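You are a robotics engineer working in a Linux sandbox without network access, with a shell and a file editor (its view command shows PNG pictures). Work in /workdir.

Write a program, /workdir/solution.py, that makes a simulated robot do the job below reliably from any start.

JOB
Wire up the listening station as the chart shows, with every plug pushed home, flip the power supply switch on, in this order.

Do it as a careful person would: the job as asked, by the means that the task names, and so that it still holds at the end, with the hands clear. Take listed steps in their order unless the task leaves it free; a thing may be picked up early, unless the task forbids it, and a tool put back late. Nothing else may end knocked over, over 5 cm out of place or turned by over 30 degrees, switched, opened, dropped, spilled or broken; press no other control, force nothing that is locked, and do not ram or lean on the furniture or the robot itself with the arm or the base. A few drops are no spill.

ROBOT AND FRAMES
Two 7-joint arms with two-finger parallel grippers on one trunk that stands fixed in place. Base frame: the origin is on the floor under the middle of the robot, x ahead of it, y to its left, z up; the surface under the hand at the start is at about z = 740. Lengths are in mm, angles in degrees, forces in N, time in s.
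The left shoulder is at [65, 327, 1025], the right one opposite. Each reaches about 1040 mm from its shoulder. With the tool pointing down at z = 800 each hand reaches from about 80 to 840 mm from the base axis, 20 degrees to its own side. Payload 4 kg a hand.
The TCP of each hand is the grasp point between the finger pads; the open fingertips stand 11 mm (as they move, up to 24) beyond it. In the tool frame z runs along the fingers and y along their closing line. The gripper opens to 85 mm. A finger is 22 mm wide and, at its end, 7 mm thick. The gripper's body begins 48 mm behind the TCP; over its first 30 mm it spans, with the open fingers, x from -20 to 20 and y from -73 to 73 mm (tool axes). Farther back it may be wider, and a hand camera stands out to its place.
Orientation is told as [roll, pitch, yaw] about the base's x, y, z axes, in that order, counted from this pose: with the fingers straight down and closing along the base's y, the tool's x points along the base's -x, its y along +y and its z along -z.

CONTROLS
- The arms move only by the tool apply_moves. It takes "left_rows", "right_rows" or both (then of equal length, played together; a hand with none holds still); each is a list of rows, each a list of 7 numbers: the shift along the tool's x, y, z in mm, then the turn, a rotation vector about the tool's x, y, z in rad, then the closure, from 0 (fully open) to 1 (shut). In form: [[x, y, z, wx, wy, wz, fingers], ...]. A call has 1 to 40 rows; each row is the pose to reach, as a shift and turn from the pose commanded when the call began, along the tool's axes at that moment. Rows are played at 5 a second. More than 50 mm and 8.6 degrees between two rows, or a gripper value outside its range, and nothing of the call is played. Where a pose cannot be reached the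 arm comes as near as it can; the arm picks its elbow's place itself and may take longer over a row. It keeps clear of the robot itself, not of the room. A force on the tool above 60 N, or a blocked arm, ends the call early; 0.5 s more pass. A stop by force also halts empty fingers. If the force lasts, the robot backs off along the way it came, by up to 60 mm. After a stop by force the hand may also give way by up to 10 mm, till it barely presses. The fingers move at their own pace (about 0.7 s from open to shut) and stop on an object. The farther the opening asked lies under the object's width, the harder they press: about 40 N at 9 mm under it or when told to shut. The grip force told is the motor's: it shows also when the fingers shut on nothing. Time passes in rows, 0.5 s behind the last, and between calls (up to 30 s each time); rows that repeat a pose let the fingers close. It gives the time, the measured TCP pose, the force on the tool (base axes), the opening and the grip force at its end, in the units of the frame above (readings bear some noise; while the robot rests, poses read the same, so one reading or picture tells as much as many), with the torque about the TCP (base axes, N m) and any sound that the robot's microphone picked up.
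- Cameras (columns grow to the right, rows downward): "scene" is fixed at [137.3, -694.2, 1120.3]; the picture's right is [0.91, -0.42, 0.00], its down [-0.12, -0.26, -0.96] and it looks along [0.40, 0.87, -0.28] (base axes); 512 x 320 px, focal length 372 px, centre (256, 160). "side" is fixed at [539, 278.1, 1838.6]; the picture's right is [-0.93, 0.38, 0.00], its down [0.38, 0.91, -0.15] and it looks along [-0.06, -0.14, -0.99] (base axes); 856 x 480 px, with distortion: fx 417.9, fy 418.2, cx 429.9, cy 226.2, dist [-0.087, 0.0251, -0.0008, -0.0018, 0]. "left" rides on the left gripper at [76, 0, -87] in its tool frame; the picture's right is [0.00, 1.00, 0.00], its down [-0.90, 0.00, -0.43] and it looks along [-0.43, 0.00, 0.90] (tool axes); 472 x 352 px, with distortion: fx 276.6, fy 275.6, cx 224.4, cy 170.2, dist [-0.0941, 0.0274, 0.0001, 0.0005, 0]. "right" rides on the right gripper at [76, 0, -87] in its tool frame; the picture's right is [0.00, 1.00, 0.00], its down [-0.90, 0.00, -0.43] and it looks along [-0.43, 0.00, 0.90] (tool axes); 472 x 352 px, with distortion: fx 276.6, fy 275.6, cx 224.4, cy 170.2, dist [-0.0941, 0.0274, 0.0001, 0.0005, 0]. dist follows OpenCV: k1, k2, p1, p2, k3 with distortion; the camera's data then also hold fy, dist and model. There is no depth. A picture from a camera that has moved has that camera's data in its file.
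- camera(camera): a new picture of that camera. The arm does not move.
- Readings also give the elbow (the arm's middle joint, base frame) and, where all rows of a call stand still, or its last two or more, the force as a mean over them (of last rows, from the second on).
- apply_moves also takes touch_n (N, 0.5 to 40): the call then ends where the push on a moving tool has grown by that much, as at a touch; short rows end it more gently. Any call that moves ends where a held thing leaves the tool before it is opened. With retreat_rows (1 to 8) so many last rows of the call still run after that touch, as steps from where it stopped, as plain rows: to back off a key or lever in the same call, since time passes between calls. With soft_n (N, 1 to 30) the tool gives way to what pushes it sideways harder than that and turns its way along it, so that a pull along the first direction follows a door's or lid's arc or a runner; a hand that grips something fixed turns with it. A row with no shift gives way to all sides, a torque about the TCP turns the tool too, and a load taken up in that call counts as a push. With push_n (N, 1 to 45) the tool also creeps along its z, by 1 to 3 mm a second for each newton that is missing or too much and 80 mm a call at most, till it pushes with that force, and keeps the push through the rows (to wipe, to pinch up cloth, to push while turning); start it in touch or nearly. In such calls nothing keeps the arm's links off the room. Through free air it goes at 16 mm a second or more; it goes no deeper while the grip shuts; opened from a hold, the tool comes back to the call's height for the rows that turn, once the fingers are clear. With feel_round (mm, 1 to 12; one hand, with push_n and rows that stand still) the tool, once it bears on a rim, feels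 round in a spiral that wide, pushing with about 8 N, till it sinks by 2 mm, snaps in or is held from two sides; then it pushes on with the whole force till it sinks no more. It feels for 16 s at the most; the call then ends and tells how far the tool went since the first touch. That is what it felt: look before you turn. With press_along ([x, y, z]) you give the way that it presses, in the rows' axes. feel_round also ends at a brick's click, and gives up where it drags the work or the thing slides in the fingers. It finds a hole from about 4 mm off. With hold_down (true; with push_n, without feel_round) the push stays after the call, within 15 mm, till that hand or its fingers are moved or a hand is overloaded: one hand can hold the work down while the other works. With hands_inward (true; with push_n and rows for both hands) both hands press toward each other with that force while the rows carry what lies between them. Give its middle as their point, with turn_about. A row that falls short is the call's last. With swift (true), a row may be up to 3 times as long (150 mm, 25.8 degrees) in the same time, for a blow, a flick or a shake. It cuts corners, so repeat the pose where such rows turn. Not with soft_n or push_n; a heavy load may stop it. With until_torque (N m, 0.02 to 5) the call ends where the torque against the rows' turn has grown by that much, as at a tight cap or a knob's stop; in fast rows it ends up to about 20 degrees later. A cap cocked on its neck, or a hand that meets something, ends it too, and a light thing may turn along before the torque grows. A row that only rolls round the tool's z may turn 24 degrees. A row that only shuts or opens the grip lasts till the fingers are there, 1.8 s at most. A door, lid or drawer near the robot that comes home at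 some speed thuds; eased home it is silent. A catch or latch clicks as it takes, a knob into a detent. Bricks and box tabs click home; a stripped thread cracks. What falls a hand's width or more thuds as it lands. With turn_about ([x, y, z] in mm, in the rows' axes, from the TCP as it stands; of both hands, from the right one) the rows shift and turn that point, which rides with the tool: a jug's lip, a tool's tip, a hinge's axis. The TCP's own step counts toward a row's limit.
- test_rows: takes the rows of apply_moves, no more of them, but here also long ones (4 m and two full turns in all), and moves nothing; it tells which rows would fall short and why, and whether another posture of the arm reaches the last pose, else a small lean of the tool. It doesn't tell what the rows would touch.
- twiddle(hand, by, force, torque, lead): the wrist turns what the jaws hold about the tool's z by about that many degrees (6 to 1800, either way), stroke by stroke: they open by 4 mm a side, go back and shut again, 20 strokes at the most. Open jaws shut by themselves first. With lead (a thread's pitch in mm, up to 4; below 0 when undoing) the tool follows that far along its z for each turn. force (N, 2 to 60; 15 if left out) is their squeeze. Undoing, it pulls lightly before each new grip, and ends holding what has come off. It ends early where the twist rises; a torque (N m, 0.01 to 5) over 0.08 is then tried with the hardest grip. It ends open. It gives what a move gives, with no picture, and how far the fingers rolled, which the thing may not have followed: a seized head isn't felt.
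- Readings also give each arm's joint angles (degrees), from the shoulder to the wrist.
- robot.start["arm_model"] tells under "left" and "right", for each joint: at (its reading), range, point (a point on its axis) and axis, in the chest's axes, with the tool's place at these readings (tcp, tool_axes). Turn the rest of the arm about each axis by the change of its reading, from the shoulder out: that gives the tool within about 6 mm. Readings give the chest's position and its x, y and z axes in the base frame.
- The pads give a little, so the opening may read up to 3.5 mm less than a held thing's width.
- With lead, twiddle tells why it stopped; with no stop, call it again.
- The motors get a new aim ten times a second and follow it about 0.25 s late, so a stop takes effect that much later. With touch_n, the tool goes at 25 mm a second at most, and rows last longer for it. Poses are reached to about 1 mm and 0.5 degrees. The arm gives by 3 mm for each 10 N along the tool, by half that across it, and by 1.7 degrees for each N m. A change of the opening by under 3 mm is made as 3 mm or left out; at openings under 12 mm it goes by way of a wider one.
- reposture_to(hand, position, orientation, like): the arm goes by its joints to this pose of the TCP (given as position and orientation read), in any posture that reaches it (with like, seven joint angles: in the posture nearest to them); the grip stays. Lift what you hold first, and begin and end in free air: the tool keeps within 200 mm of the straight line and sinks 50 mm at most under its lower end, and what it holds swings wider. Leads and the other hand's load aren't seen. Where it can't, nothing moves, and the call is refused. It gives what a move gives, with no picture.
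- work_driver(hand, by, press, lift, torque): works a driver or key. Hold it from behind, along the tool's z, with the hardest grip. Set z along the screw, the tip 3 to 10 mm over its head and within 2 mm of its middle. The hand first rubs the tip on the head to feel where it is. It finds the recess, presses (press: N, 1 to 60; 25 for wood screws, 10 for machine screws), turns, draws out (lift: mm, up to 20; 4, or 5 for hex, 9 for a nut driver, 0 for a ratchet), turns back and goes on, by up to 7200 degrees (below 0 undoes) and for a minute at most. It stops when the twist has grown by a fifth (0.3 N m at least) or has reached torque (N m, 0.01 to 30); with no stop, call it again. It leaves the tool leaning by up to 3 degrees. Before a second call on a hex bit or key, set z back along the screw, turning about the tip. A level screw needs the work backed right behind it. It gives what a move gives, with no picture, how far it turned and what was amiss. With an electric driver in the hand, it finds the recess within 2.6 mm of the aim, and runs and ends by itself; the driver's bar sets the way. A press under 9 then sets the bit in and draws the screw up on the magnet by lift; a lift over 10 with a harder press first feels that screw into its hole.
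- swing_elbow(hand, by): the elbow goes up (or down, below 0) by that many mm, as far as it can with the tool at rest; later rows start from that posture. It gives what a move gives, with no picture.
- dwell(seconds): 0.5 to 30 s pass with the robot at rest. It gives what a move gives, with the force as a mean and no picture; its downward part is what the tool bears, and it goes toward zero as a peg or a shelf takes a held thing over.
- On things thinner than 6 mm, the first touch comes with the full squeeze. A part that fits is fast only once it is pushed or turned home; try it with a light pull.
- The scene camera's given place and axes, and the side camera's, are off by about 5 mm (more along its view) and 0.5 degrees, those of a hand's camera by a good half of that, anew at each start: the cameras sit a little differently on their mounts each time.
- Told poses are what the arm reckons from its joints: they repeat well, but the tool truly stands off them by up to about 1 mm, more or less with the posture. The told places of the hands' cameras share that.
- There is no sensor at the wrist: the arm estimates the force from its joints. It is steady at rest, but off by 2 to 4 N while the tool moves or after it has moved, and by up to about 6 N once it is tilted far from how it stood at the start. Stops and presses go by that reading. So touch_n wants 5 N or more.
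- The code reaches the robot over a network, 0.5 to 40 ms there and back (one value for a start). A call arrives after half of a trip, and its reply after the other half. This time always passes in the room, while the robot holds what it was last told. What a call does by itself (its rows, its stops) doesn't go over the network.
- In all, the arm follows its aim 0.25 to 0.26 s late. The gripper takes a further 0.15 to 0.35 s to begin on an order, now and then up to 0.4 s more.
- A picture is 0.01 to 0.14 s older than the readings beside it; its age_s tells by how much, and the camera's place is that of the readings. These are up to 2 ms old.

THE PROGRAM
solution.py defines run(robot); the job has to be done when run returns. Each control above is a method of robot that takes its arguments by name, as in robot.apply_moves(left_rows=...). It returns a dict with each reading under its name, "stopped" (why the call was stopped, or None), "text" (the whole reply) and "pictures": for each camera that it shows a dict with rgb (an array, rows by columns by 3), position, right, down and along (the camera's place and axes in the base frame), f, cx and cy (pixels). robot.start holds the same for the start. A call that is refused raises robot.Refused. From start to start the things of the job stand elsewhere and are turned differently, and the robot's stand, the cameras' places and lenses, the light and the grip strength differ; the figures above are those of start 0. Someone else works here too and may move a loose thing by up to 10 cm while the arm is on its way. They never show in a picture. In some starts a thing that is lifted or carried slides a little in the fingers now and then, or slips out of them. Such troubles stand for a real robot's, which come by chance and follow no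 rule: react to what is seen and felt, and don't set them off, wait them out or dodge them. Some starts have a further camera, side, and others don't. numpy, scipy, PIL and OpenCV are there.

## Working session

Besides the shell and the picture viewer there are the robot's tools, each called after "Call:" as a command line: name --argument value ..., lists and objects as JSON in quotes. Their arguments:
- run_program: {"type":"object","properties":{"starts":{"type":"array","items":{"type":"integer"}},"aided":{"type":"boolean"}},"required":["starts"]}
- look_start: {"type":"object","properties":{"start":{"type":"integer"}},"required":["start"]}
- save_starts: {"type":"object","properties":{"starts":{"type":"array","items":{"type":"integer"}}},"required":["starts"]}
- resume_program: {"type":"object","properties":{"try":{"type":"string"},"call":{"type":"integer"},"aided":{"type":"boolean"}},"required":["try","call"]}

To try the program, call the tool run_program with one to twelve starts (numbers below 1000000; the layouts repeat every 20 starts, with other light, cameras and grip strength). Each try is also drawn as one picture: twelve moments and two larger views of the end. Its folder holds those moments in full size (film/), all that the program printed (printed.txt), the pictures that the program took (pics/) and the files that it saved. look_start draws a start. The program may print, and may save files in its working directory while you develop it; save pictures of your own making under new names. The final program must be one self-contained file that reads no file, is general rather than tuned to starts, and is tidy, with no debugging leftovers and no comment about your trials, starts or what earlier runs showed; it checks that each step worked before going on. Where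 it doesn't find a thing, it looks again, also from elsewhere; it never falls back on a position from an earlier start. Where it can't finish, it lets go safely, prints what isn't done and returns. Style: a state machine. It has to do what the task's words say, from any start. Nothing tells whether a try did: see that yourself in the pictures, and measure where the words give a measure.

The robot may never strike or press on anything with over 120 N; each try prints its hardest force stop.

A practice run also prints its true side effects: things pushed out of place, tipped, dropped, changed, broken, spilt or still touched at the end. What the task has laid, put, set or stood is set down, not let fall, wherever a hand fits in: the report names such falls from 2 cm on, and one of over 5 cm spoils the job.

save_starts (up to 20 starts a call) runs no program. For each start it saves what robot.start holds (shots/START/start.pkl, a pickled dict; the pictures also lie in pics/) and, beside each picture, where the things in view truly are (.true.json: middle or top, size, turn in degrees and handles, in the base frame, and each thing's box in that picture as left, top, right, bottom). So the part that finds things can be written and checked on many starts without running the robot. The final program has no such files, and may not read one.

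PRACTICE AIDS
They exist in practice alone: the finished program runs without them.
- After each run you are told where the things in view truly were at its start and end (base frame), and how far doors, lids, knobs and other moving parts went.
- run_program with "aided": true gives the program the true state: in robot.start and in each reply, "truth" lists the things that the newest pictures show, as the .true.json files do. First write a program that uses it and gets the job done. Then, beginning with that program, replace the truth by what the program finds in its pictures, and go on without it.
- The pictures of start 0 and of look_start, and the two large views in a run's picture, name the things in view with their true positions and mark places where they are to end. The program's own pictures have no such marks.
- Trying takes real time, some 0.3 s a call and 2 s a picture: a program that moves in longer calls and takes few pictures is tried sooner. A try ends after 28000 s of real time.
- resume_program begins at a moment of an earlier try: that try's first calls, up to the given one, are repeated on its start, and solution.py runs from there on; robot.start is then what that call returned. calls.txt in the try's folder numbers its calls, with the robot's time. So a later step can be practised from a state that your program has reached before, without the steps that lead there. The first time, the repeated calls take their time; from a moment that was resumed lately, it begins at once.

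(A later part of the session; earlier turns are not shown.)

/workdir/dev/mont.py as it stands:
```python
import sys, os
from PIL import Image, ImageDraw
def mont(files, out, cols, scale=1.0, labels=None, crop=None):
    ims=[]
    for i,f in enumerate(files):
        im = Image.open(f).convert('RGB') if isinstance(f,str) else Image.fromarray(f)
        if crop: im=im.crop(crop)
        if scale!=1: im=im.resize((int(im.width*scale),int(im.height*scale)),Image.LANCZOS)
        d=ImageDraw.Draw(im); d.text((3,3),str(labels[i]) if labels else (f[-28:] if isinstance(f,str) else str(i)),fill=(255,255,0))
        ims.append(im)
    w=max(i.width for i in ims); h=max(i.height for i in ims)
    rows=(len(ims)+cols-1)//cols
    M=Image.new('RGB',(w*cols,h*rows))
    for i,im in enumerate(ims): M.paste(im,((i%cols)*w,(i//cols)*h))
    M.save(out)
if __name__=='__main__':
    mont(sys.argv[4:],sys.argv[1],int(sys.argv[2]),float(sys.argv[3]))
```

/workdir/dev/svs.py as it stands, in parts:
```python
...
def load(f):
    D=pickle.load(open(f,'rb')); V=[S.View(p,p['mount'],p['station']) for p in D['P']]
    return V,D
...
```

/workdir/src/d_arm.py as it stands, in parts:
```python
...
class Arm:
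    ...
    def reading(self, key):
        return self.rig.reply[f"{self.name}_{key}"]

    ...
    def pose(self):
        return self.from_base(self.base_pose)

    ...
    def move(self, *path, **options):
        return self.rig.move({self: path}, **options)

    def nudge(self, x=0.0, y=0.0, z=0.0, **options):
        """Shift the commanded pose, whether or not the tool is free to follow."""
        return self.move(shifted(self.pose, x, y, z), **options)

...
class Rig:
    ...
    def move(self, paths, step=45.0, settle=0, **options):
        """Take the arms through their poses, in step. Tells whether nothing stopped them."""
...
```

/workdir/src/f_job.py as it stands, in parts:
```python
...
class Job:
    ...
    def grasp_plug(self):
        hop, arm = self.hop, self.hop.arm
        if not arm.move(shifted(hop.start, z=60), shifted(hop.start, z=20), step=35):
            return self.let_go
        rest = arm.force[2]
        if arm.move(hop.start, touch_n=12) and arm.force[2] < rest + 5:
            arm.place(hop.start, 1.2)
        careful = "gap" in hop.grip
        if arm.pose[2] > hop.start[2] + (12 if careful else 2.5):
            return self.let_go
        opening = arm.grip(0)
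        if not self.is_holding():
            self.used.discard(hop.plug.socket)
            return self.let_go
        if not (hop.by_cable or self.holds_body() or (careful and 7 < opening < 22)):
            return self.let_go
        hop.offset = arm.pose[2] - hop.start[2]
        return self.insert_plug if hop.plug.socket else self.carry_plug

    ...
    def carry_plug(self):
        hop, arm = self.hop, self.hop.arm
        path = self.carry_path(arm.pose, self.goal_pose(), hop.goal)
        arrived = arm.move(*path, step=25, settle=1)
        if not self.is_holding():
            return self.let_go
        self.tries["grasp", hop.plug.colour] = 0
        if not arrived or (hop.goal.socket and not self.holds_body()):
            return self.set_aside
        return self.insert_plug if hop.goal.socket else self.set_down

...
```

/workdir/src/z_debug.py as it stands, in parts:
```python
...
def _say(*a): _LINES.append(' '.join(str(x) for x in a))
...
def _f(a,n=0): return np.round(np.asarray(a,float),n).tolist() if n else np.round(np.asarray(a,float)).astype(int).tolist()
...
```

```bash
cd /workdir; cat src/c_leads.py; cat src/z_debug.py; cat src/make.sh
```

```text
@dataclass
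class Plug:
    """A plug by the middle of its body and the way its tip points."""
    colour: str
    place: np.ndarray
    yaw: float
    score: float = 0.0
    socket: str = None

    @property
    def y(self):
        return self.place[1]

    def point(self, along, across=0.0):
        return (self.place + np.multiply.outer(along, heading(self.yaw))
                + np.multiply.outer(across, heading(self.yaw + 90)))


def seated_plug(colour, socket):
    return Plug(colour, np.array([-BODY / 2, SOCKETS[socket][0]]), 0.0, socket=socket)


def at_height(points, z):
    return np.concatenate([points, np.full(np.shape(points)[:-1] + (1,), float(z))], -1)


def plug_patch(pitch, margin):
    """Coordinates along and across a plug that cover it and its surroundings."""
    reach = int(margin / pitch)
    return np.meshgrid(*(np.arange(-int(size / pitch) - reach, int(size / pitch) + reach + 1) * pitch
                         for size in (36, 17)), indexing="ij")


@lru_cache
def plug_model(colour, pitch):
    """Weights that are positive on a plug seen from above and negative round it."""
    kind = PLUGS[colour]
    along, across = plug_patch(pitch, 0)
    across = np.abs(across)
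    body = (np.abs(along) <= BODY / 2) & (across <= kind.width / 2)
    tail = (along < 0) & (across <= np.where(along > -BODY / 2 - BOOT, 3.3, 1.5))
    tip = (along > BODY / 2) & (along <= BODY / 2 + kind.tip + 1) & (across <= kind.width / 3)
    inside = body | tail | (tip & (colour == "grey"))
    band = (ndimage.distance_transform_edt(~(body | tail | tip)) * pitch <= 5.5) & (along > -28)
    band |= (along > 0) & (across <= 4)
    band &= ~(body | tail | tip)
    return (inside / inside.sum() - band / band.sum()).astype(np.float32) / 2


def fit_plug(view, colour, place, yaws, margin, pitch):
    """The best match of that plug on the table near a place, with one of these yaws."""
    evidence = view.tints[colour] - view.tints["table"]
    along, across = plug_patch(pitch, margin)
    best = None
    for yaw in yaws:
        guess = Plug(colour, place, yaw)
        points = at_height(guess.point(along, across), 7.5)
        match = cv2.matchTemplate(view.sample(points, evidence), plug_model(colour, pitch),
                                  cv2.TM_CCORR)
        match = cv2.GaussianBlur(match, (0, 0), 0.6 / pitch)
        if best is None or match.max() > best.score:
            peak = np.unravel_index(match.argmax(), match.shape)
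            offset = (peak - (np.array(match.shape) - 1) / 2) * pitch
            best = Plug(colour, guess.point(*offset), wrap(yaw), float(match.max()))
    return best


def cuts(starts, ends, cable):
    """Whether the straight line from each start to its end cuts a cable."""
    def is_left(tail, head, point):
        way, gap = head - tail, point - tail
        return way[..., 0] * gap[..., 1] > way[..., 1] * gap[..., 0]

    line, piece = (starts[..., None, :], ends[..., None, :]), (cable[:-1], cable[1:])
    return ((is_left(*line, piece[0]) != is_left(*line, piece[1]))
            & (is_left(*piece, line[0]) != is_left(*piece, line[1]))).any(-1)


def between(pair, crossings):
    return [crossing for crossing in crossings if set(crossing[:2]) == set(pair)]


class Survey:
    """The leads as they lie, from one picture of each hand; used sockets may hold a plug.

    plugs holds each lead's plugs, the left one first, cables the course of each lead that
    isn't plugged in at both ends, and crossings (over, under, place) where these cross.
    """

    XS = np.arange(TABLE_FRONT - 20, -7, 2.0)
    YS = np.arange(TABLE_RIGHT, TABLE_LEFT + 4, 2.0)
    corner = np.array([XS[0], YS[0]])

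    def __init__(self, views, used, earlier=()):
        self.views = views
        self.seam = (views[0].position[1] + views[1].position[1]) / 2
        self.maps = {name: self.mosaic(name) for name in PLUGS}
        self.maps["lead"] = np.minimum(sum(self.maps.values()), 1)
        self.plugs, self.cables = {}, {}
        for colour, sockets in CHART.items():
            seated = [seated_plug(colour, socket) for socket in sockets if socket in used]
            self.plugs[colour] = [plug for plug in seated if self.shows_seated(plug)]
            if len(self.plugs[colour]) < 2:
                self.follow_lead(colour)
        self.crossings = [crossing for pair in itertools.combinations(self.cables, 2)
                          for crossing in self.find_crossings(pair, between(pair, earlier))]

    def view_of(self, place):
        return self.views[0 if place[1] > self.seam else 1]

    def mosaic(self, name):
        points = grid(self.XS, self.YS, 3)
        left, right = (view.sample(points, view.tints[name]) for view in self.views)
        return np.maximum(left * (self.YS > self.seam - 10), right * (self.YS < self.seam + 10))

    def cell(self, points):
        index = np.rint((points - self.corner) / 2).astype(int)
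        return (np.clip(index[..., 0], 0, len(self.XS) - 1),
                np.clip(index[..., 1], 0, len(self.YS) - 1))

    def apparent(self, plug, along=0.0):
        """Where on the map a point of a plug shows; a seated one stands above the table."""
        point = plug.point(along)
        if plug.socket is None:
            return point
        eye = self.view_of(point).position
        return eye[:2] + (point - eye[:2]) * (eye[2] - 3) / (eye[2] - SOCKET_HEIGHT)

    def shows_seated(self, plug):
        view = self.view_of(plug.place)
        body = plug.point(*np.meshgrid(np.arange(-12, 3), np.arange(-3, 4)))
        return view.sample(at_height(body, SOCKET_HEIGHT + 3), view.tints[plug.colour]).mean() > 0.45

    def find_loose(self, colour):
        """All that might be a loose plug of that colour, the likeliest first."""
        thick = cv2.blur(self.maps[colour], (5, 5))
        thick[(self.XS < TABLE_FRONT + 4) | (self.XS > -18)] = 0
        fits = []
        while len(fits) < 8 and thick.max() > 0.35:
            i, j = np.unravel_index(thick.argmax(), thick.shape)
            thick[max(i - 8, 0):i + 9, max(j - 8, 0):j + 9] = 0
            place = np.array([self.XS[i], self.YS[j]])
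            view = self.view_of(place)
            plug = fit_plug(view, colour, place, range(0, 360, 15), 14, 1.5)
            fits.append(fit_plug(view, colour, plug.place, plug.yaw + np.arange(-9, 10, 3), 3, 1.0))
        found = []
        for plug in sorted(fits, key=lambda plug: -plug.score):
            taken = [self.apparent(other, along) for other in self.plugs[colour] + found
                     for along in (-30, -15, 0)]
            if plug.score > 0.3 and all(np.linalg.norm(plug.place - spot) > 15 for spot in taken):
                found.append(plug)
        return found

    def follow_lead(self, colour):
        """Settle on a lead's two plugs. Of doubtful ones, take that which the cable leads to."""
        ends = self.plugs[colour] + self.find_loose(colour)
        if len(ends) < 2:
            return
        first = ends[0]
        others = [plug for plug in ends[1:] if plug.score > 0.55] or ends[1:]
        second, (_, cable) = max(zip(others, self.trace(first, others)),
                                 key=lambda option: option[0].score - 0.02 * option[1][0])
        is_left = first.socket == CHART[colour][0] if first.socket else first.y > second.y
        order = 1 if is_left else -1
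        self.plugs[colour], self.cables[colour] = [first, second][::order], cable[::order]

    def trace(self, start, ends):
        """For each end the best smooth way there, of a cable's length, along the lead's colour.

        A beam of ways grows step by step. Each result is a cost and points 2 mm apart.
        """
        step, bends = 6.0, np.array([0, -6, 6, -13, 13, -24, 24])
        likeness = np.maximum(cv2.GaussianBlur(self.maps[start.colour], (0, 0), 0.7) / 0.75,
                              0.3 * self.maps["lead"])
        likeness[self.XS < TABLE_FRONT + 2] = 0.6
        goals = np.array([self.apparent(end, -BODY / 2 - BOOT) for end in ends])
        points = self.apparent(start, -BODY / 2 - BOOT)[None]
        yaws, costs = np.array([start.yaw + 180.0]), np.zeros(1)
        history, arrivals = [], []
        for length in np.arange(step, CABLE_LENGTH[1], step):
            parents, turns = np.repeat(np.arange(len(yaws)), len(bends)), np.tile(bends, len(yaws))
            yaws = yaws[parents] + turns
            points = points[parents] + step * heading(yaws).T
            seen = ndimage.map_coordinates(likeness, ((points - self.corner) / 2).T, order=1,
                                           mode="nearest")
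            costs = costs[parents] + 1 - np.minimum(seen, 1) + (turns / 40) ** 2
            gaps = cdist(points, goals)
            order = np.argsort(costs + np.maximum(gaps.min(1) + length - CABLE_LENGTH[1], 0))
            bins = np.column_stack([points // 4, yaws % 360 // 20]) @ [18000, 18, 1]
            kept = order[np.sort(np.unique(bins[order], return_index=True)[1])[:2500]]
            points, yaws, costs = points[kept], yaws[kept], costs[kept]
            history.append((points, parents[kept]))
            if length > CABLE_LENGTH[0]:
                askew = wrap(yaws[:, None] - [end.yaw for end in ends])
                totals = costs[:, None] + gaps[kept] / 2 + np.abs(askew) / 20
                arrivals.append(zip(totals.min(0), [len(history)] * len(ends), totals.argmin(0)))
        body = np.linspace(BODY / 2, -BODY / 2 - BOOT, 7)
        for end, options in zip(ends, zip(*arrivals)):
            cost, count, index = min(options)
            way = list(end.point(body))
            for points, parents in history[count - 1::-1]:
                way.append(points[index])
                index = parents[index]
            way = np.vstack([start.point(body), way[::-1]])
            yield cost, ndimage.zoom(way, (3, 1), order=1)

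    def find_crossings(self, pair, earlier):
        """Where two leads cross. On the table's rim colours tell little: they lie as before."""
        first, second = (self.cables[colour] for colour in pair)
        for place in first[:-1][cuts(first[:-1], first[1:], second)]:
            if place[0] > TABLE_FRONT + 4:
                shows = [self.least_share(*order, place) for order in (pair, pair[::-1])]
                yield *(pair if shows[0] > shows[1] else pair[::-1]), place
            elif earlier:
                yield *min(earlier, key=lambda known: np.linalg.norm(known[2] - place))[:2], place

    def least_share(self, colour, other, place):
        """How much of a lead's colour is left, against the other's, as it passes a crossing."""
        cable = self.cables[colour]
        here = cdist(cable, [place])[:, 0] < 7
        way = np.gradient(cable, axis=0)[here]
        normal = way[:, ::-1] * [1, -1] / (np.linalg.norm(way, axis=1, keepdims=True) + 1e-6)
        points = cable[here, None] + normal[:, None] * np.linspace(-2, 2, 5)[:, None]
        colours = np.array([np.multiply(kind.tint, [heading(kind.hue)[0], 0.4 * kind.light,
                                                    heading(kind.hue)[1]])
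                            for kind in (PLUGS[colour], PLUGS[other])])
        view = self.view_of(place)
        seen = against_table(view.sample(at_height(points, 3), view.ratio)) * [1, 0.4, 1]
        own, foreign = (seen @ np.linalg.pinv(colours)).max(1).T
        return (own / (np.abs(own) + np.maximum(foreign, 0.3))).min()

    def is_hemmed_in(self, plug):
        """Whether another plug lies where a finger would come down beside a loose one."""
        fingers = beside(plug, PLUGS[plug.colour].width).reshape(-1, 2)
        return any(cdist(fingers, other.point(np.arange(-18, 15, 4))).min()
                   < PLUGS[other.colour].width / 2 - 1
                   for other in itertools.chain(*self.plugs.values())
                   if other is not plug and not other.socket)

    def cable_pieces(self, plug):
        """Pieces of the cable behind a plug, told as plugs that point to it; free ones first."""
        cable = self.cables[plug.colour][::1 if plug is self.plugs[plug.colour][0] else -1]
        ahead = -np.gradient(ndimage.gaussian_filter1d(cable, 3, axis=0), axis=0)
        yaws = np.degrees(np.arctan2(ahead[:, 1], ahead[:, 0]))
        pieces = [Plug(plug.colour, cable[k], yaws[k]) for k in range(40, 100, 4)
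                  if cable[k, 0] > TABLE_FRONT + 10]
        return sorted(pieces,
                      key=lambda piece: self.maps["lead"][self.cell(beside(piece, 14))].max() > 0.4)

    def span(self, colour):
        """The stretch of y that a lead takes up."""
        ys = [plug.y + side for plug in self.plugs[colour] for side in (-22, 22)]
        ys += list(self.cables[colour][:, 1])
        return round(min(ys)), round(max(ys))

    def clearance(self, moving):
        """A map of the distance to the nearest thing, leaving out the plug that is to move."""
        taken = self.maps["lead"] > 0.3
        along, across = np.meshgrid(np.arange(-45, 32), np.arange(-17, 18))
        taken[self.cell(moving.point(along, across))] = False
        for plug in itertools.chain(*self.plugs.values()):
            if plug.socket and plug is not moving:
                taken[self.cell(plug.point(np.arange(-75, 14)))] = True
        taken[self.XS < TABLE_FRONT] = taken[:, self.YS > TABLE_LEFT] = taken[:, 0] = True
        return 2 * ndimage.distance_transform_edt(~taken)


def beside(plug, width):
    """Points at which the fingers come down on both sides of a thing that wide."""
    sides = width / 2 + np.arange(5, 16)
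    return plug.point(*np.meshgrid(np.arange(-14, 11), np.concatenate([sides, -sides])))


def is_crowded(view, plug):
    """Whether something lies where the fingers come down beside a plug."""
    points = at_height(beside(plug, PLUGS[plug.colour].width), 3)
    return (view.sample(points, view.tints["table"]) < 0.5).sum() > 10




# ======================= development wrapper (not part of the final program) =======================
import pickle as _pk, time as _time, traceback as _tb
_LINES=[]
def _say(*a): _LINES.append(' '.join(str(x) for x in a))
def _things(r):
    t=r.get('truth') or []
    return t if isinstance(t,list) else t['things']
class _Proxy:
    def __init__(s,r): s._r=r; s.start=r.start; s.Refused=r.Refused; s.n=0; s.truth=[]; s.log=[]; s.job=None
    def __getattr__(s,k):
        f=getattr(s._r,k)
        def g(**kw):
            s.n+=1; r=f(**kw)
            if k=='camera': s.truth=_things(r)
            s.log.append((s.n,k,kw,{a:b for a,b in r.items() if a!='pictures'}))
            odd=[a for a in r if 'reach' in a or 'short' in a]
            if k=='apply_moves' and (odd or (r['stopped'] and 'touch_n' not in kw) or ('heard' in r and r['heard'] not in('snap',))): _say('      ! call',s.n,r['stopped'],odd,r.get('heard'))
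            if k=='reposture_to' and s.n>2: _say('      ! reposture',s.n,kw['hand'],r['stopped'])
            if k=='test_rows' and 'fall short' in r['text']: s.short=s.__dict__.get('short',0)+1; s.short%26==1 and _say('      ! test',r['text'][:130])
            return r
        return g
def _true_plugs(px,arm,col):
    out=[]
    for t in px.truth:
        if t['name']==col+' plug':
            c=(np.array(t['centre'],float)-arm.station[:3])@rotation([0,0,arm.station[3]]); yaw=wrap(t['yaw']+90)
            out.append((np.append(c[:2]+heading(yaw)*(5-PLUGS[col].tip/2),c[2]),yaw,t['tilt']))
    return out
def _f(a,n=0): return np.round(np.asarray(a,float),n).tolist() if n else np.round(np.asarray(a,float)).astype(int).tolist()
def _make(robot):
    px=_Proxy(robot); job=Job(px); state=job.take_posture
    if _RESUME:
        for a,(m,st) in zip(job.arms,_RESUME['fits']): a.mount=np.array(m); a.station=np.array(st)
        job.used=set(_RESUME['used']); job.home=set(_RESUME['home']); px.n=_RESUME['n']; state=job.survey_table
    return px,job,state
def run(robot):
    px,job,state=_make(robot)
    import os
    push0=job.push
    def push(seat):
        n=len(px.log); a=job.hop.arm; p0=a.pose; col=job.hop.plug.colour
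        T=_true_plugs(px,a,col); msg=''
        if T:
            c,yaw,tilt=min(T,key=lambda t:np.linalg.norm(t[0]-p0[:3])); msg='yz %s yaw %d tilt %d'%(_f([c[1]-SOCKETS[job.hop.goal.socket][0],c[2]-30],1),yaw,tilt)
        ok=push0(seat)
        L=[(round(float(a.from_base([*r[a.name+'_position'],0,0,0])[0]-seat[0]),1),*_f(r[a.name+'_wrist_force']),*(['S'] if 'heard' in r else [])) for _,k,kw,r in px.log[n:]]
        _say('      push',ok,'dy',round(seat[1]-job.goal_pose()[1],1),msg,[l for l in L if len(l)>4]+L[-2:] if ok else L); return ok
    job.push=push
    try:
        while state:
            name=state.__name__; n0=px.n; t0=_time.process_time(); state=state(); cpu=_time.process_time()-t0; h=job.hop; nx=state and state.__name__
            tag='%4.0fs #%d'%(job.rig.reply['time'],px.n)
            if name=='calibrate_cameras': _say(tag,[_f(np.r_[a.mount,a.station],2) for a in job.arms])
            elif name=='survey_table':
                sv=job.survey
                _pk.dump(dict(P=[dict(v.picture,mount=a.mount,station=a.station) for v,a in zip(sv.views,job.arms)],used=set(job.used),home=set(job.home),call=px.n,truth=px.truth,crossings=sv.crossings),open('sv_%03d.pkl'%px.n,'wb'))
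                low=[(p.colour,_f(p.place),round(p.score,2)) for pl in sv.plugs.values() for p in pl if not p.socket and p.score<.55]
                miss=[c for c,pl in sv.plugs.items() if len(pl)<2]
                note=' '.join(str(x) for x in ([o[0]+'>'+u[0] for o,u,_ in sv.crossings] or '',low or '',('MISSING',miss) if miss else '',('NOT HOME',job.used-job.home) if job.home!=job.used else '') if x)
                last='sv%d h%d %s'%(px.n,len(job.home),note)
                if nx=='inspect_switch': _say(tag,last)
            elif name=='inspect_plug':
                _say(tag.split()[0],last,'|',job.task and job.task.slot,h.plug.colour+'~'*h.by_cable,_f([*h.plug.place,h.plug.yaw]),'->',h.goal and (h.goal.socket or _f([*h.goal.place,h.goal.yaw])),h.arm and h.arm.name[0],{k:v for k,v in h.grip.items() if (k,v) not in (('tilt',-15),('turn',0))} or '',nx if nx!='grasp_plug' else '')
            elif name=='grasp_plug' and (nx!='carry_plug' or abs(h.offset)>1.3 or abs(h.arm.reading('opening')-PLUGS[h.plug.colour].width)>.6): _say(tag,'   grasp ->',nx,'opening',h.arm.reading('opening'),'dz',round(h.arm.pose[2]-h.start[2],1),'F',_f(h.arm.force))
            elif name=='carry_plug' and (nx not in('insert_plug','set_down') or np.abs(h.arm.force).max()>5 or abs(h.arm.reading('opening')-PLUGS[h.plug.colour].width)>.6): _say(tag,'   carry ->',nx,'opening',h.arm.reading('opening'),'F',_f(h.arm.force))
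            elif name in('choose_cable','set_aside','inspect_switch','press_switch','locate_station'): _say(tag,name,'->',nx)
    except (GiveUp, robot.Refused) as reason:
        _say('Stopping:',reason); job.abandon()
    except Exception: _say(_tb.format_exc())
    finally:
        _pk.dump(px.log,open('log.pkl','wb')); open('dbg.txt','w').write('\n'.join(_LINES)+'\n')
        odd=[l.strip()[:150] for l in _LINES if any(w in l for w in('push False','grasp ->','carry ->','Stopping','Traceback','set_aside','choose_cable','MISSING','NOT HOME',' survey_table','! '))and 'click' not in l]
        print('hops',job.tries['hops'],'clasps',job.tries['clasps'],'switch',job.tries['switch'],'odd',len(odd)); print('\n'.join(odd[:6]))
    job.report()
#!/bin/sh
# make.sh [debug [sv.pkl [extra.py]]]
cd /workdir/src
cat a_head.py b_view.py c_leads.py d_arm.py e_plan.py f_job.py > ../solution.py
if [ "$1" = debug ]; then
  echo "_RESUME=None" >> ../solution.py
  [ -n "$2" ] && python3 -c "
import pickle,sys
D=pickle.load(open('/workdir/'+sys.argv[1],'rb'))
print('_RESUME=',repr(dict(fits=[(p['mount'].tolist(),p['station'].tolist()) for p in D['P']],used=D['used'],home=D.get('home',D['used']),n=D['call']-2)))" "$2" >> ../solution.py
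  cat z_debug.py >> ../solution.py
  [ -n "$3" ] && cat "/workdir/$3" >> ../solution.py
fi
python3 -m py_compile ../solution.py && wc -l ../solution.py
```

```bash
cd /workdir; ls runs/019_start6004; grep -n "" runs/019_start6004/dbg.txt | tail -70 | cut -c1-260; cat dev/svs.py dev/t18.py dev/rl.py
```

```text
calls.txt
dbg.txt
film
film.png
log.pkl
pics
printed.txt
solution.py
sv_026.pkl
sv_041.pkl
sv_056.pkl
sv_080.pkl
sv_100.pkl
sv_115.pkl
sv_130.pkl
sv_145.pkl
sv_160.pkl
sv_175.pkl
sv_190.pkl
sv_205.pkl
sv_226.pkl
sv_247.pkl
sv_262.pkl
sv_277.pkl
sv_292.pkl
sv_311.pkl
sv_331.pkl
sv_350.pkl
sv_372.pkl
sv_387.pkl
sv_402.pkl
sv_423.pkl
sv_433.pkl
sv_443.pkl
sv_465.pkl
sv_485.pkl
sv_500.pkl
sv_524.pkl
1:  27s #5 locate_station -> calibrate_cameras
2:  41s #23 [[0.15, -1.4, 3.49, 0.13, -0.38, 0.1, 629.59, 385.22, 739.2, -0.06], [2.15, 0.16, 0.98, 0.27, 0.35, -0.05, 629.76, 384.56, 739.85, -0.06]]
3:48s sv26 h0 ['y>w', 'y>w'] | 190 grey [-84, 62, -14] -> [-68, 218, 0] l  
4:69s sv41 h0 ['y>w', 'y>w'] | 190 grey [-99, -3, -30] -> [-68, 154, 0] l  
5:90s sv56 h0 ['y>w', 'y>w'] | None yellow [-96, -166, 25] -> supply out A l  
6:      push True dy -0.4 yz [0.5, 1.8] yaw 0 tilt 90 [(-0.0, -12, -1, 0, 'S'), (0.2, -24, -1, 4), (-0.2, -2, -2, 0)]
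7:120s sv80 h1  | None yellow [-66, -231, -48] -> screen power l  
8:      push True dy 0.0 yz [0.2, 0.8] yaw 0 tilt 91 [(0.2, -15, 1, 4, 'S'), (0.3, -24, 2, 6), (-0.0, -1, -2, -1)]
9:145s sv100 h2  | -850 blue [-87, -743, 8] -> [-68, -886, 0] r  
10:166s sv115 h2  | -850 blue [-96, -677, 26] -> [-68, -814, 0] r  
11:187s sv130 h2  | -40 red [-203, -426, 31] -> [-100, -185, 0] l  
12:210s sv145 h2 ['r>w', 'r>w'] | -40 red [-162, -478, -68] -> [-76, -249, 0] l  
13:230s sv160 h2 ['r>w', 'r>w'] | -40 red [-100, -185, 21] -> [-68, -12, 0] l  
14:250s sv175 h2  | -40 red [-77, -246, -36] -> [-68, -76, 0] l  
15:271s sv190 h2  | None white [-142, -342, -16] -> [-100, -577, 0] r  
16:292s sv205 h2  | None white [-121, -284, 56] -> computer sound r  
17:      push True dy 0.1 yz [-0.3, 0.2] yaw 0 tilt 90 [(0.0, -13, -1, 4, 'S'), (0.2, -22, -3, 5), (-0.2, -2, 2, 1)]
18:319s sv226 h3  | None white [-98, -576, -29] -> speaker in r  
19:      push True dy 0.3 yz [0.0, -0.8] yaw 0 tilt 90 [(0.6, -21, -1, 5, 'S'), (0.9, -30, -1, 4), (0.2, 0, -1, -1)]
20:344s sv247 h4  | None blue [-67, -814, -3] -> [-92, -589, 0] r  
21:364s sv262 h4  | None blue [-68, -881, -52] -> [-156, -672, 0] r  
22:384s sv277 h4  | None blue [-89, -592, 28] -> [-100, -373, 0] r  
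23:406s sv292 h4  | None blue [-151, -669, -63] -> receiver net r  
24:      push True dy 0.0 yz [-0.2, 0.2] yaw 0 tilt 91 [(0.8, -13, -1, 4, 'S'), (0.9, -23, -3, 6), (0.6, -3, 0, 0)]
25:432s sv311 h5  | None blue [-98, -376, 17] -> computer net l  
26:      push True dy -0.3 yz [-0.3, 0.8] yaw 0 tilt 90 [(0.7, -19, 2, 5, 'S'), (0.9, -28, 3, 6), (0.6, -1, -2, 1)]
27:456s sv331 h6  | None red [-68, -76, 5] -> computer power l  
28:      push True dy -0.4 yz [0.5, 0.8] yaw 0 tilt 88 [(0.0, -13, 0, 3, 'S'), (0.2, -22, 1, 4), (-0.1, -2, -2, 0)]
29:481s sv350 h7  | None red [-69, -19, 50] -> supply out B l  
30:      push True dy -0.3 yz [0.9, 0.8] yaw 0 tilt 90 [(0.1, -14, 0, 5, 'S'), (0.3, -23, -1, 7), (-0.1, 0, 0, 1)]
31:509s sv372 h8  | None grey [-68, 154, 4] -> [-76, -81, 0] l  
32:530s sv387 h8  | None grey [-70, 214, 51] -> [-60, -15, 0] l  
33:553s sv402 h8  | None grey [-78, -79, -21] -> computer video l  
34:      push True dy -0.3 yz [0.7, 1.8] yaw 0 tilt 86 [(-0.9, -23, 3, 4, 'S'), (0.1, -29, 3, 5), (-0.3, 0, 0, -1)]
35:578s sv423 h9  | None grey [-63, -25, 54] -> [-68, -186, 0] l {'tilt': 0, 'gap': 5.0, 'along': -2} 
36: 581s #428    grasp -> let_go opening 35.9 dz 16.9 F [1, -1, 8]
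37:591s sv433 h9  | None grey [-63, -25, 56] -> [-68, -186, 0] l {'tilt': 0, 'gap': 5.0, 'along': 7} 
38: 594s #438    grasp -> let_go opening 35.9 dz 21.5 F [-1, 1, 2]
39:599s sv443 h9  | None grey [-62, -25, 54] -> screen video l  choose_cable
40: 599s #443 choose_cable -> inspect_plug
41:602s sv443 h9  | None grey~ [-136, -88, 38] -> [-220, -46, 25] l  
42: 608s #449    grasp -> carry_plug opening 3.2 dz 0.7 F [1, 0, 2]
43:      ! call 450 stopped in row 8 (left hand): the force on the tool passed its limit at 78 N (the readings are from after the stop); the commanded pose is now the measured one [] pop
44: 611s #450    carry -> set_aside opening 3.2 F [2, -2, 1]
45: 612s #451 set_aside -> set_down
46:630s sv465 h8 ['r>g', 'r>g'] | None red [-76, -30, 33] -> supply out B l  
47:      push True dy -0.1 yz [0.9, 0.8] yaw 0 tilt 88 [(0.3, -12, -1, 2, 'S'), (1.4, -20, 0, 4), (1.1, -1, -2, -1)]
48:654s sv485 h9  | None grey [-122, -31, 53] -> [-68, -186, 0] l {'tilt': 0, 'gap': 5.0, 'along': -2} 
49:675s sv500 h9  | None grey [-66, -185, -1] -> screen video l  
50:      push True dy 0.0 yz [1.2, 1.8] yaw 0 tilt 89 [(-0.1, -14, -1, 3, 'S'), (0.2, -23, 1, 6), (-0.3, -1, -2, 1)]
51: 698s #524 sv524 h10 
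52: 700s #526 inspect_switch -> press_switch
53:      ! call 532 None [] click
54: 710s #536 press_switch -> inspect_switch
55: 714s #539 inspect_switch -> None
import sys,glob,pickle; sys.path[:0]=['/workdir','/workdir/dev']
import numpy as np, solution as S, cv2
from mont import mont
COL=dict(yellow=(255,160,0),red=(255,0,255),grey=(0,0,0),blue=(0,255,255),white=(120,120,255))
def load(f):
    D=pickle.load(open(f,'rb')); V=[S.View(p,p['mount'],p['station']) for p in D['P']]
    return V,D
def ortho(V,res=1.5,seam=None):
    G=S.grid(np.arange(40,-310,-res),np.arange(280,-900,-res),3)
    seam=(V[0].position[1]+V[1].position[1])/2
    return np.ascontiguousarray(np.where(G[...,1:2]>seam,V[0].sample(G),V[1].sample(G)).clip(0,255).astype(np.uint8))
def draw(sv,res=1.5,marks=True):
    im=ortho(sv.views,res)
    px=lambda p:(int((280-p[1])/res),int((40-p[0])/res))
    if marks:
      for c,cab in sv.cables.items():
        for p in cab[::4]: cv2.circle(im,px(p),0,COL[c],1)
      for c,pl in sv.plugs.items():
        for p in pl: cv2.arrowedLine(im,px(p.point(16)),px(p.point(45)),COL[c],1)
      for o,u,p in sv.crossings: cv2.circle(im,px(p),6,COL[o],1)
    return im
if __name__=='__main__':
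    d=sys.argv[1]; F=sorted(glob.glob(d+'/sv_*.pkl'))
    if len(sys.argv)>2: F=[f for f in F if any(int(f.split('_')[-1][:-4])==int(a) for a in sys.argv[2:])]
    ims=[]
    for f in F:
        V,D=load(f); ims.append(draw(S.Survey(V,D['used'])))
    mont(ims,'dev/m.png',2,1,labels=[f.split('_')[-1][:-4] for f in F])
from svs import *
ims=[];lab=[]
for a in sys.argv[1:]:
    d,n=a.split(':'); f=glob.glob(f'runs/{d}/sv_{int(n):03d}.pkl')[0]
    V,D=load(f); sv=S.Survey(V,D['used']); res=.5
    y=np.mean([x[2][1] for x in sv.crossings][:2] or [-100]); print(a,[(o[0]+u[0],p.round().tolist()) for o,u,p in sv.crossings])
    G=S.grid(np.arange(-20,-300,-res),np.arange(y+100,y-100,-res),3)
    im=np.ascontiguousarray(np.where(G[...,1:2]>sv.seam,V[0].sample(G),V[1].sample(G)).clip(0,255).astype(np.uint8))
    px=lambda p:(int((y+100-p[1])/res),int((-20-p[0])/res))
    for c,cab in sv.cables.items():
        for p in cab[::3]: cv2.circle(im,px(p),0,COL[c],1)
    for o,u,p in sv.crossings: cv2.circle(im,px(p),16,COL[o],1)
    ims.append(im); lab.append(a)
mont(ims,'dev/m.png',4,1,labels=lab)
from svs import *
import json
from PIL import Image
def pics(d):
    "call number -> View, for every camera call of a run"
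    L=pickle.load(open(f'{d}/log.pkl','rb')); D=pickle.load(open(sorted(glob.glob(d+'/sv_*.pkl'))[0],'rb'))
    fit=dict(zip(('left','right'),[(p['mount'],p['station']) for p in D['P']])); out={}
    for h in fit:
        C=[n for n,k,kw,r in L if k=='camera' and kw['camera']==h]
        F=sorted(glob.glob(f'{d}/pics/*_{h}.png'),key=lambda f:int(f.split('/')[-1].split('_')[0]))[-len(C):]
        for n,f in zip(C,F): out[n]=(h,f)
    def view(n):
        h,f=out[n]; j=json.load(open(f[:-4]+'.json'))
        p={k:(np.array(v) if isinstance(v,list) else v) for k,v in j.items()}; p['rgb']=np.array(Image.open(f).convert('RGB'))
        return S.View(p,*fit[h])
    return L,fit,out,view
def things(r):
    t=r.get('truth') or []; return t if isinstance(t,list) else t['things']
```

```bash
cd /workdir; python3 dev/svs.py runs/019_start6004 372 387 402 423 443 465 485 500
```

```text
(no output)
```

View /workdir/dev/m.png

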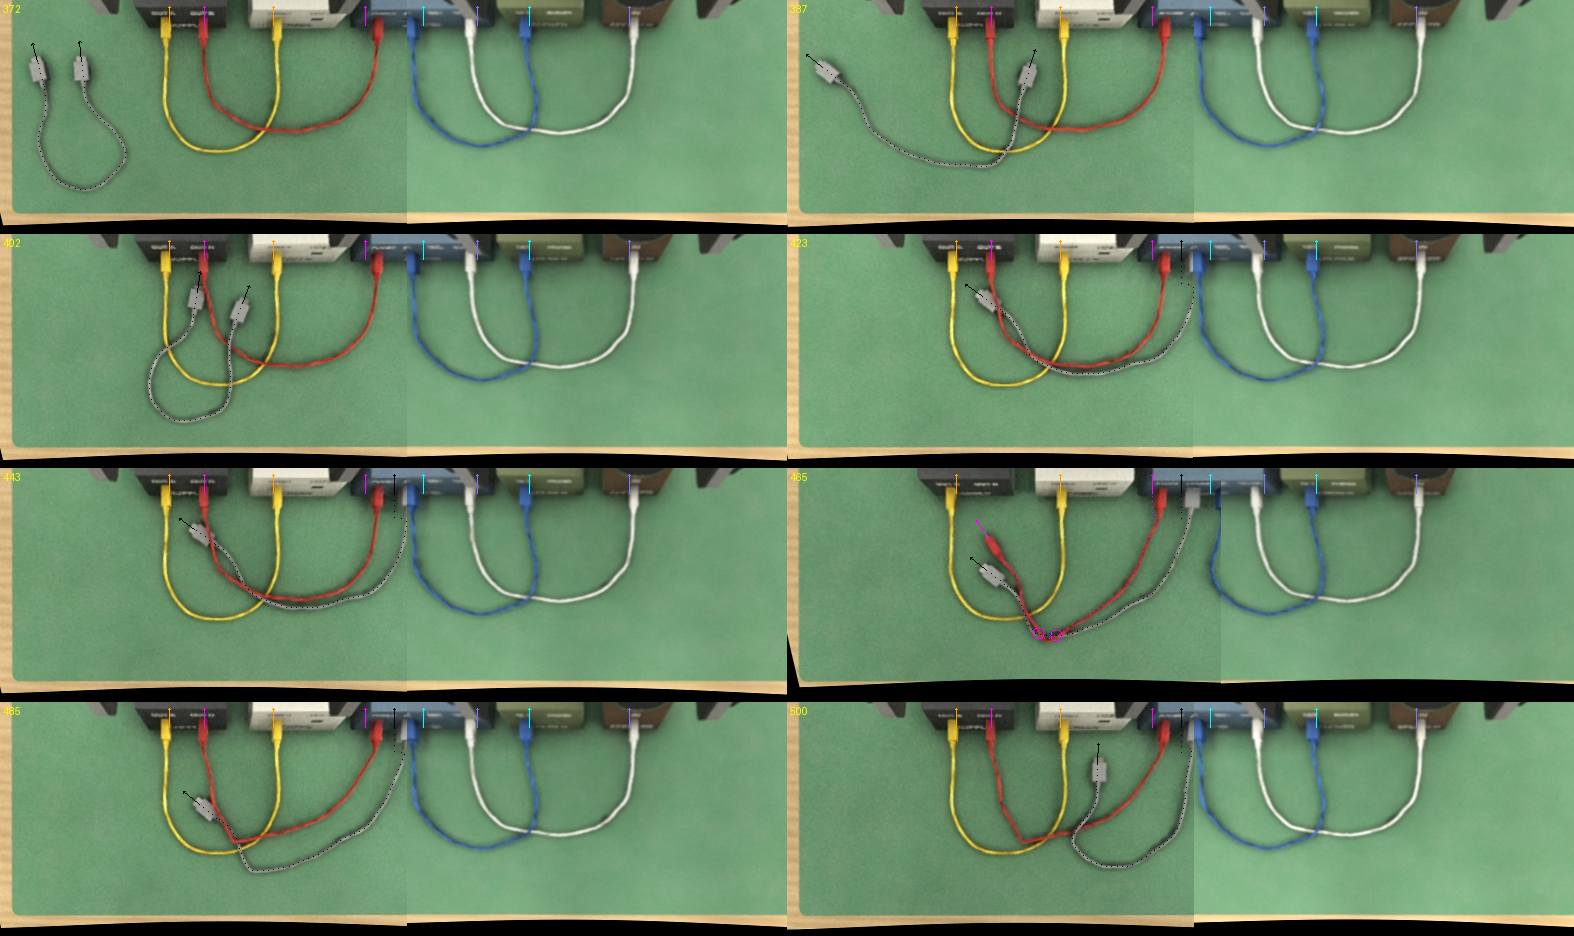

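```bash
cd /workdir; grep -h -B1 -A3 "push False" runs/019_*/dbg.txt runs/017_*/dbg.txt | cut -c1-420; python3 - <<'E'
import re,glob,collections,numpy as np
S=collections.defaultdict(list)
for f in glob.glob('runs/01[79]_*/dbg.txt'):
    L=open(f).read().split('\n')
    for a,b in zip(L,L[1:]):
        m=re.search(r'push (\w+) dy \S+ yz \[(\S+), (\S+)\] yaw (\S+) tilt (\d+)',b)
        k=re.search(r'\| \S+ (\w+) .*-> [a-zA-Z ]+ ([lr]) ',a)
        if m and k: S[k[1],k[2]].append([float(x) for x in m.groups()[1:]])
for k in sorted(S): a=np.array(S[k]); print(k,len(a),a.mean(0).round(2),a.std(0).round(2),a.min(0),a.max(0))
E
```

```text
558s sv400 h8  | None grey [-75, -78, -22] -> computer video l  
      push False dy -0.4 yz [-0.1, 2.8] yaw 0 tilt 83 [(-6.6, -7, 2, 4), (-6.1, -12, 3, 5), (-5.7, -21, 4, 5), (-5.4, -27, 4, 5), (-3.6, -26, 4, 4), (-3.1, -28, 2, 4), (-2.5, -28, 4, 4), (-2.2, -28, 4, 3), (-3.7, -2, 2, 2)]
 585s #423 set_aside -> set_down
598s sv431 h8  | None grey [-109, -16, 71] -> [-68, -186, 0] l {'tilt': 0, 'gap': 5.0, 'along': -2} 
620s sv446 h8  | None grey [-160, -311, -36] -> computer video l  
--
592s sv429 h8  | None grey [-77, -82, -18] -> computer video l  
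      push False dy -0.1 yz [-0.9, 0.3] yaw 0 tilt 87 [(-6.9, -6, 0, 2), (-5.0, -12, 3, 2), (-3.6, -18, 1, 0), (-3.3, -23, 3, 0), (-1.9, -27, 3, 0), (-1.5, -30, 3, 0), (-0.9, -30, 2, -1), (-0.7, -30, 1, 0), (-2.0, -2, -3, -2)]
 615s #449 set_aside -> set_down
627s sv457 h8  | None grey [-102, -17, 69] -> [-68, -186, 0] l {'tilt': 0, 'gap': 5.0, 'along': -2} 
 636s #464    grasp -> carry_plug opening 21.4 dz 2.1 F [10, 1, 4]
--
534s sv414 h8  | None grey [-76, -81, -22] -> computer video l  
      push False dy -0.1 yz [-0.3, 2.5] yaw 0 tilt 85 [(-6.6, -9, 2, 3), (-4.5, -14, 1, 2), (-3.6, -21, 3, 4), (-3.2, -28, 3, 1), (-2.8, -31, 3, 2), (-2.3, -32, 1, 1), (-2.0, -32, 1, 1), (-1.7, -32, 2, 0), (-1.7, -2, -2, -3)]
 562s #439 set_aside -> set_down
573s sv447 h8  | None grey [-109, -17, 75] -> [-68, -186, 0] l {'tilt': 0, 'gap': 5.0, 'along': -2} 
593s sv462 h8  | None grey [-144, -310, -29] -> computer video l  
('blue', 'l') 5 [6.0e-02 7.4e-01 2.0e-01 9.0e+01] [0.3  0.26 0.4  0.  ] [-0.3  0.4  0.  90. ] [ 0.4  1.1  1.  90. ]
('blue', 'r') 29 [-2.300e-01  1.500e-01 -3.000e-02  8.948e+01] [0.75 0.6  0.18 1.19] [-1.7 -1.3 -1.  87. ] [ 1.6  1.3  0.  91. ]
('grey', 'l') 30 [8.00e-02 1.12e+00 3.00e-02 8.88e+01] [0.64 1.01 0.41 2.66] [-1.  -1.2 -1.  83. ] [ 1.7  3.5  1.  95. ]
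('grey', 'r') 4 [-3.0e-02 -1.2e-01 -2.5e-01  9.0e+01] [0.33 0.15 0.43 0.  ] [-0.4 -0.3 -1.  90. ] [ 0.5  0.1  0.  90. ]
('red', 'l') 31 [6.000e-02 7.400e-01 0.000e+00 8.939e+01] [0.69 0.59 0.36 1.18] [-1.2 -0.3 -1.  86. ] [ 1.6  2.5  1.  92. ]
('red', 'r') 2 [-0.45  0.3   0.   90.  ] [0.05 0.5  0.   0.  ] [-0.5 -0.2  0.  90. ] [-0.4  0.8  0.  90. ]
('white', 'l') 1 [ 0.5  0.9  0.  88. ] [0. 0. 0. 0.] [ 0.5  0.9  0.  88. ] [ 0.5  0.9  0.  88. ]
('white', 'r') 31 [-2.300e-01  3.000e-02  0.000e+00  8.997e+01] [0.7  0.54 0.   0.59] [-1.6 -1.4  0.  88. ] [ 1.8  1.   0.  92. ]
('yellow', 'l') 36 [ 8.000e-02  9.800e-01 -1.100e-01  8.978e+01] [0.69 0.63 0.31 1.4 ] [-1.4 -0.2 -1.  85. ] [ 1.2  2.5  0.  93. ]
```

```bash
cd /workdir; cat > dev/t20.py <<'E'
import pickle,sys,glob,numpy as np
def things(r):
    t=r.get('truth') or []; return t if isinstance(t,list) else t['things']
for d,a,b in [('019_start1013',398,424),('019_start4001',427,450),('017_start37',412,440),('019_start6004',400,424)]:
    L=pickle.load(open(f'runs/{d}/log.pkl','rb')); print(d)
    for n,k,kw,r in L:
        if a<=n<=b and k=='camera':
            print(n,kw,[(t['centre'],t['yaw'],t['tilt']) for t in things(r) if t['name']=='grey plug'])
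E
python3 dev/t20.py
```

```text
019_start1013
399 {'camera': 'left'} [([464.0, 339.0, 746.0], -96.0, 87), ([504.0, 257.0, 747.0], -114.0, 83)]
400 {'camera': 'right'} [([464.0, 339.0, 746.0], -96.0, 87), ([504.0, 257.0, 747.0], -114.0, 83)]
402 {'camera': 'left'} [([464.0, 339.0, 746.0], -96.0, 87), ([504.0, 257.0, 747.0], -114.0, 83)]
410 {'camera': 'left'} [([471.0, 322.0, 746.0], -24.0, 87), ([545.0, 25.0, 772.0], -90.0, 83)]
019_start4001
428 {'camera': 'left'} [([424.0, 286.0, 746.0], -91.0, 86), ([452.0, 203.0, 747.0], -108.0, 86)]
429 {'camera': 'right'} [([424.0, 286.0, 746.0], -91.0, 86), ([452.0, 203.0, 747.0], -108.0, 86)]
431 {'camera': 'left'} [([424.0, 286.0, 746.0], -91.0, 86), ([452.0, 203.0, 747.0], -108.0, 86)]
437 {'camera': 'left'} [([428.0, 270.0, 746.0], -28.0, 88), ([493.0, -26.0, 770.0], -90.0, 87)]
017_start37
413 {'camera': 'left'} [([416.0, 387.0, 746.0], -84.0, 87), ([454.0, 305.0, 747.0], -113.0, 85)]
414 {'camera': 'right'} [([416.0, 387.0, 746.0], -84.0, 87), ([454.0, 305.0, 747.0], -113.0, 85)]
416 {'camera': 'left'} [([416.0, 387.0, 746.0], -84.0, 87), ([454.0, 305.0, 747.0], -113.0, 85)]
425 {'camera': 'left'} [([421.0, 371.0, 746.0], -20.0, 89), ([494.0, 74.0, 772.0], -90.0, 85)]
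019_start6004
401 {'camera': 'left'} [([570.0, 371.0, 747.0], -100.0, 86), ([551.0, 307.0, 746.0], -112.0, 86)]
402 {'camera': 'right'} [([570.0, 371.0, 747.0], -100.0, 86), ([551.0, 307.0, 746.0], -112.0, 86)]
404 {'camera': 'left'} [([570.0, 371.0, 747.0], -100.0, 86), ([551.0, 307.0, 746.0], -112.0, 86)]
411 {'camera': 'left'} [([568.0, 361.0, 745.0], -38.0, 90), ([594.0, 75.0, 771.0], -90.0, 86)]
422 {'camera': 'left'} [([568.0, 361.0, 745.0], -37.0, 90), ([615.0, 74.0, 771.0], -90.0, 87)]
423 {'camera': 'right'} [([568.0, 361.0, 745.0], -37.0, 90), ([615.0, 74.0, 771.0], -90.0, 87)]
```

```bash
cd /workdir; python3 - <<'E'
import re
p='src/f_job.py'; s=open(p).read()
s=s.replace("""        hop.offset = arm.pose[2] - hop.start[2]
        return self.insert_plug if""","""        if hop.goal.socket and not hop.plug.socket:
            arm.nudge(z=-6, step=3, settle=1)   # press it flat: its cable may prop it up
        hop.offset = arm.pose[2] - hop.start[2]
        return self.insert_plug if""")
s=s.replace("""        arrived = arm.move(*path, step=25, settle=1)
""","""        wary = dict(touch_n=14) if hop.by_cable or "gap" in hop.grip else {}   # may hold two leads
        arrived = arm.move(*path, step=25, settle=1, **wary)
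""")
open(p,'w').write(s)
p='src/z_debug.py'; s=open(p).read()
s=s.replace("elif name=='grasp_plug' and (nx!='carry_plug' or","elif name=='grasp_plug' and h.goal.socket and nx=='carry_plug': _say('      flat',round(h.offset,1),_f(h.arm.force),h.arm.reading('opening'))\n            elif name=='grasp_plug' and (nx!='carry_plug' or")
open(p,'w').write(s)
E
src/make.sh debug runs/019_start1013/sv_400.pkl
```

```text
1468 ../solution.py
```

Call:
resume_program --try "019_start1013" --call 398 --aided true

```text
start 1013: the program ran to its end; ended at 1107 s after 402 calls; force stops 0; side effects: none; picture: runs/020_start1013/film.png
truly, at the start (base frame, mm): yellow lead middle [404.0, 146.0, 742.0]; yellow plug middle [507.0, 175.0, 746.0], turned -81.0 degrees; yellow plug middle [517.0, 108.0, 746.0], turned -81.0 degrees; red lead middle [361.0, -254.0, 742.0]; red plug middle [441.0, -171.0, 746.0], turned -61.0 degrees; red plug middle [474.0, -230.0, 746.0], turned -61.0 degrees; grey lead middle [401.0, 343.0, 742.0]; grey plug middle [516.0, 338.0, 745.0], turned -110.0 degrees; grey plug middle [493.0, 274.0, 745.0], turned -110.0 degrees; blue lead middle [421.0, -410.0, 743.0]; blue plug middle [524.0, -355.0, 746.0], turned -79.0 degrees; blue plug middle [537.0, -422.0, 746.0], turned -79.0 degrees; white lead middle [317.0, -22.0, 742.0]; white plug middle [404.0, 58.0, 745.0], turned -64.0 degrees; white plug middle [434.0, -4.0, 745.0], turned -64.0 degrees; power supply switch middle [622.0, 335.0, 804.0], turned to -12.0 degrees (shut -12.0, open 12.0)
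truly, at the end (base frame, mm): yellow lead middle [460.0, 299.0, 752.0]; yellow plug middle [565.0, 361.0, 770.0], turned -89.0 degrees; yellow plug middle [566.0, 206.0, 770.0], turned -90.0 degrees; red lead middle [466.0, 182.0, 753.0]; red plug middle [565.0, 309.0, 770.0], turned -89.0 degrees; red plug middle [566.0, 66.0, 770.0], turned -90.0 degrees; grey lead middle [456.0, 97.0, 754.0]; grey plug middle [565.0, 150.0, 770.0], turned -90.0 degrees; grey plug middle [565.0, 24.0, 770.0], turned -90.0 degrees; blue lead middle [457.0, -97.0, 753.0]; blue plug middle [567.0, -20.0, 770.0], turned -90.0 degrees; blue plug middle [567.0, -180.0, 770.0], turned -90.0 degrees; white lead middle [464.0, -217.0, 752.0]; white plug middle [568.0, -102.0, 770.0], turned -90.0 degrees; white plug middle [568.0, -330.0, 770.0], turned -90.0 degrees; power supply switch middle [623.0, 335.0, 804.0], turned to 12.0 degrees (shut -12.0, open 12.0)
truly, parts that move: power supply switch turns from -12 (shut) to 12 (open) degrees: -12 at the start, -12 to 12 on the way, 12 at the end
hops 19 clasps 0 switch 2 odd 4
! reposture 407 right None
! reposture 505 left None
push False dy -0.4 yz [-1.1, 1.8] yaw 0 tilt 86 [(-7.1, -9, 3, 2), (-6.5, -15, 4, 2), (-4.9, -22, 4, 3), (-4.3, -28, 5, 2), (-3.9, -32, 5, 3), (-3.5, 
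1032s #731 set_aside -> set_down
Wired up and switched on.
```

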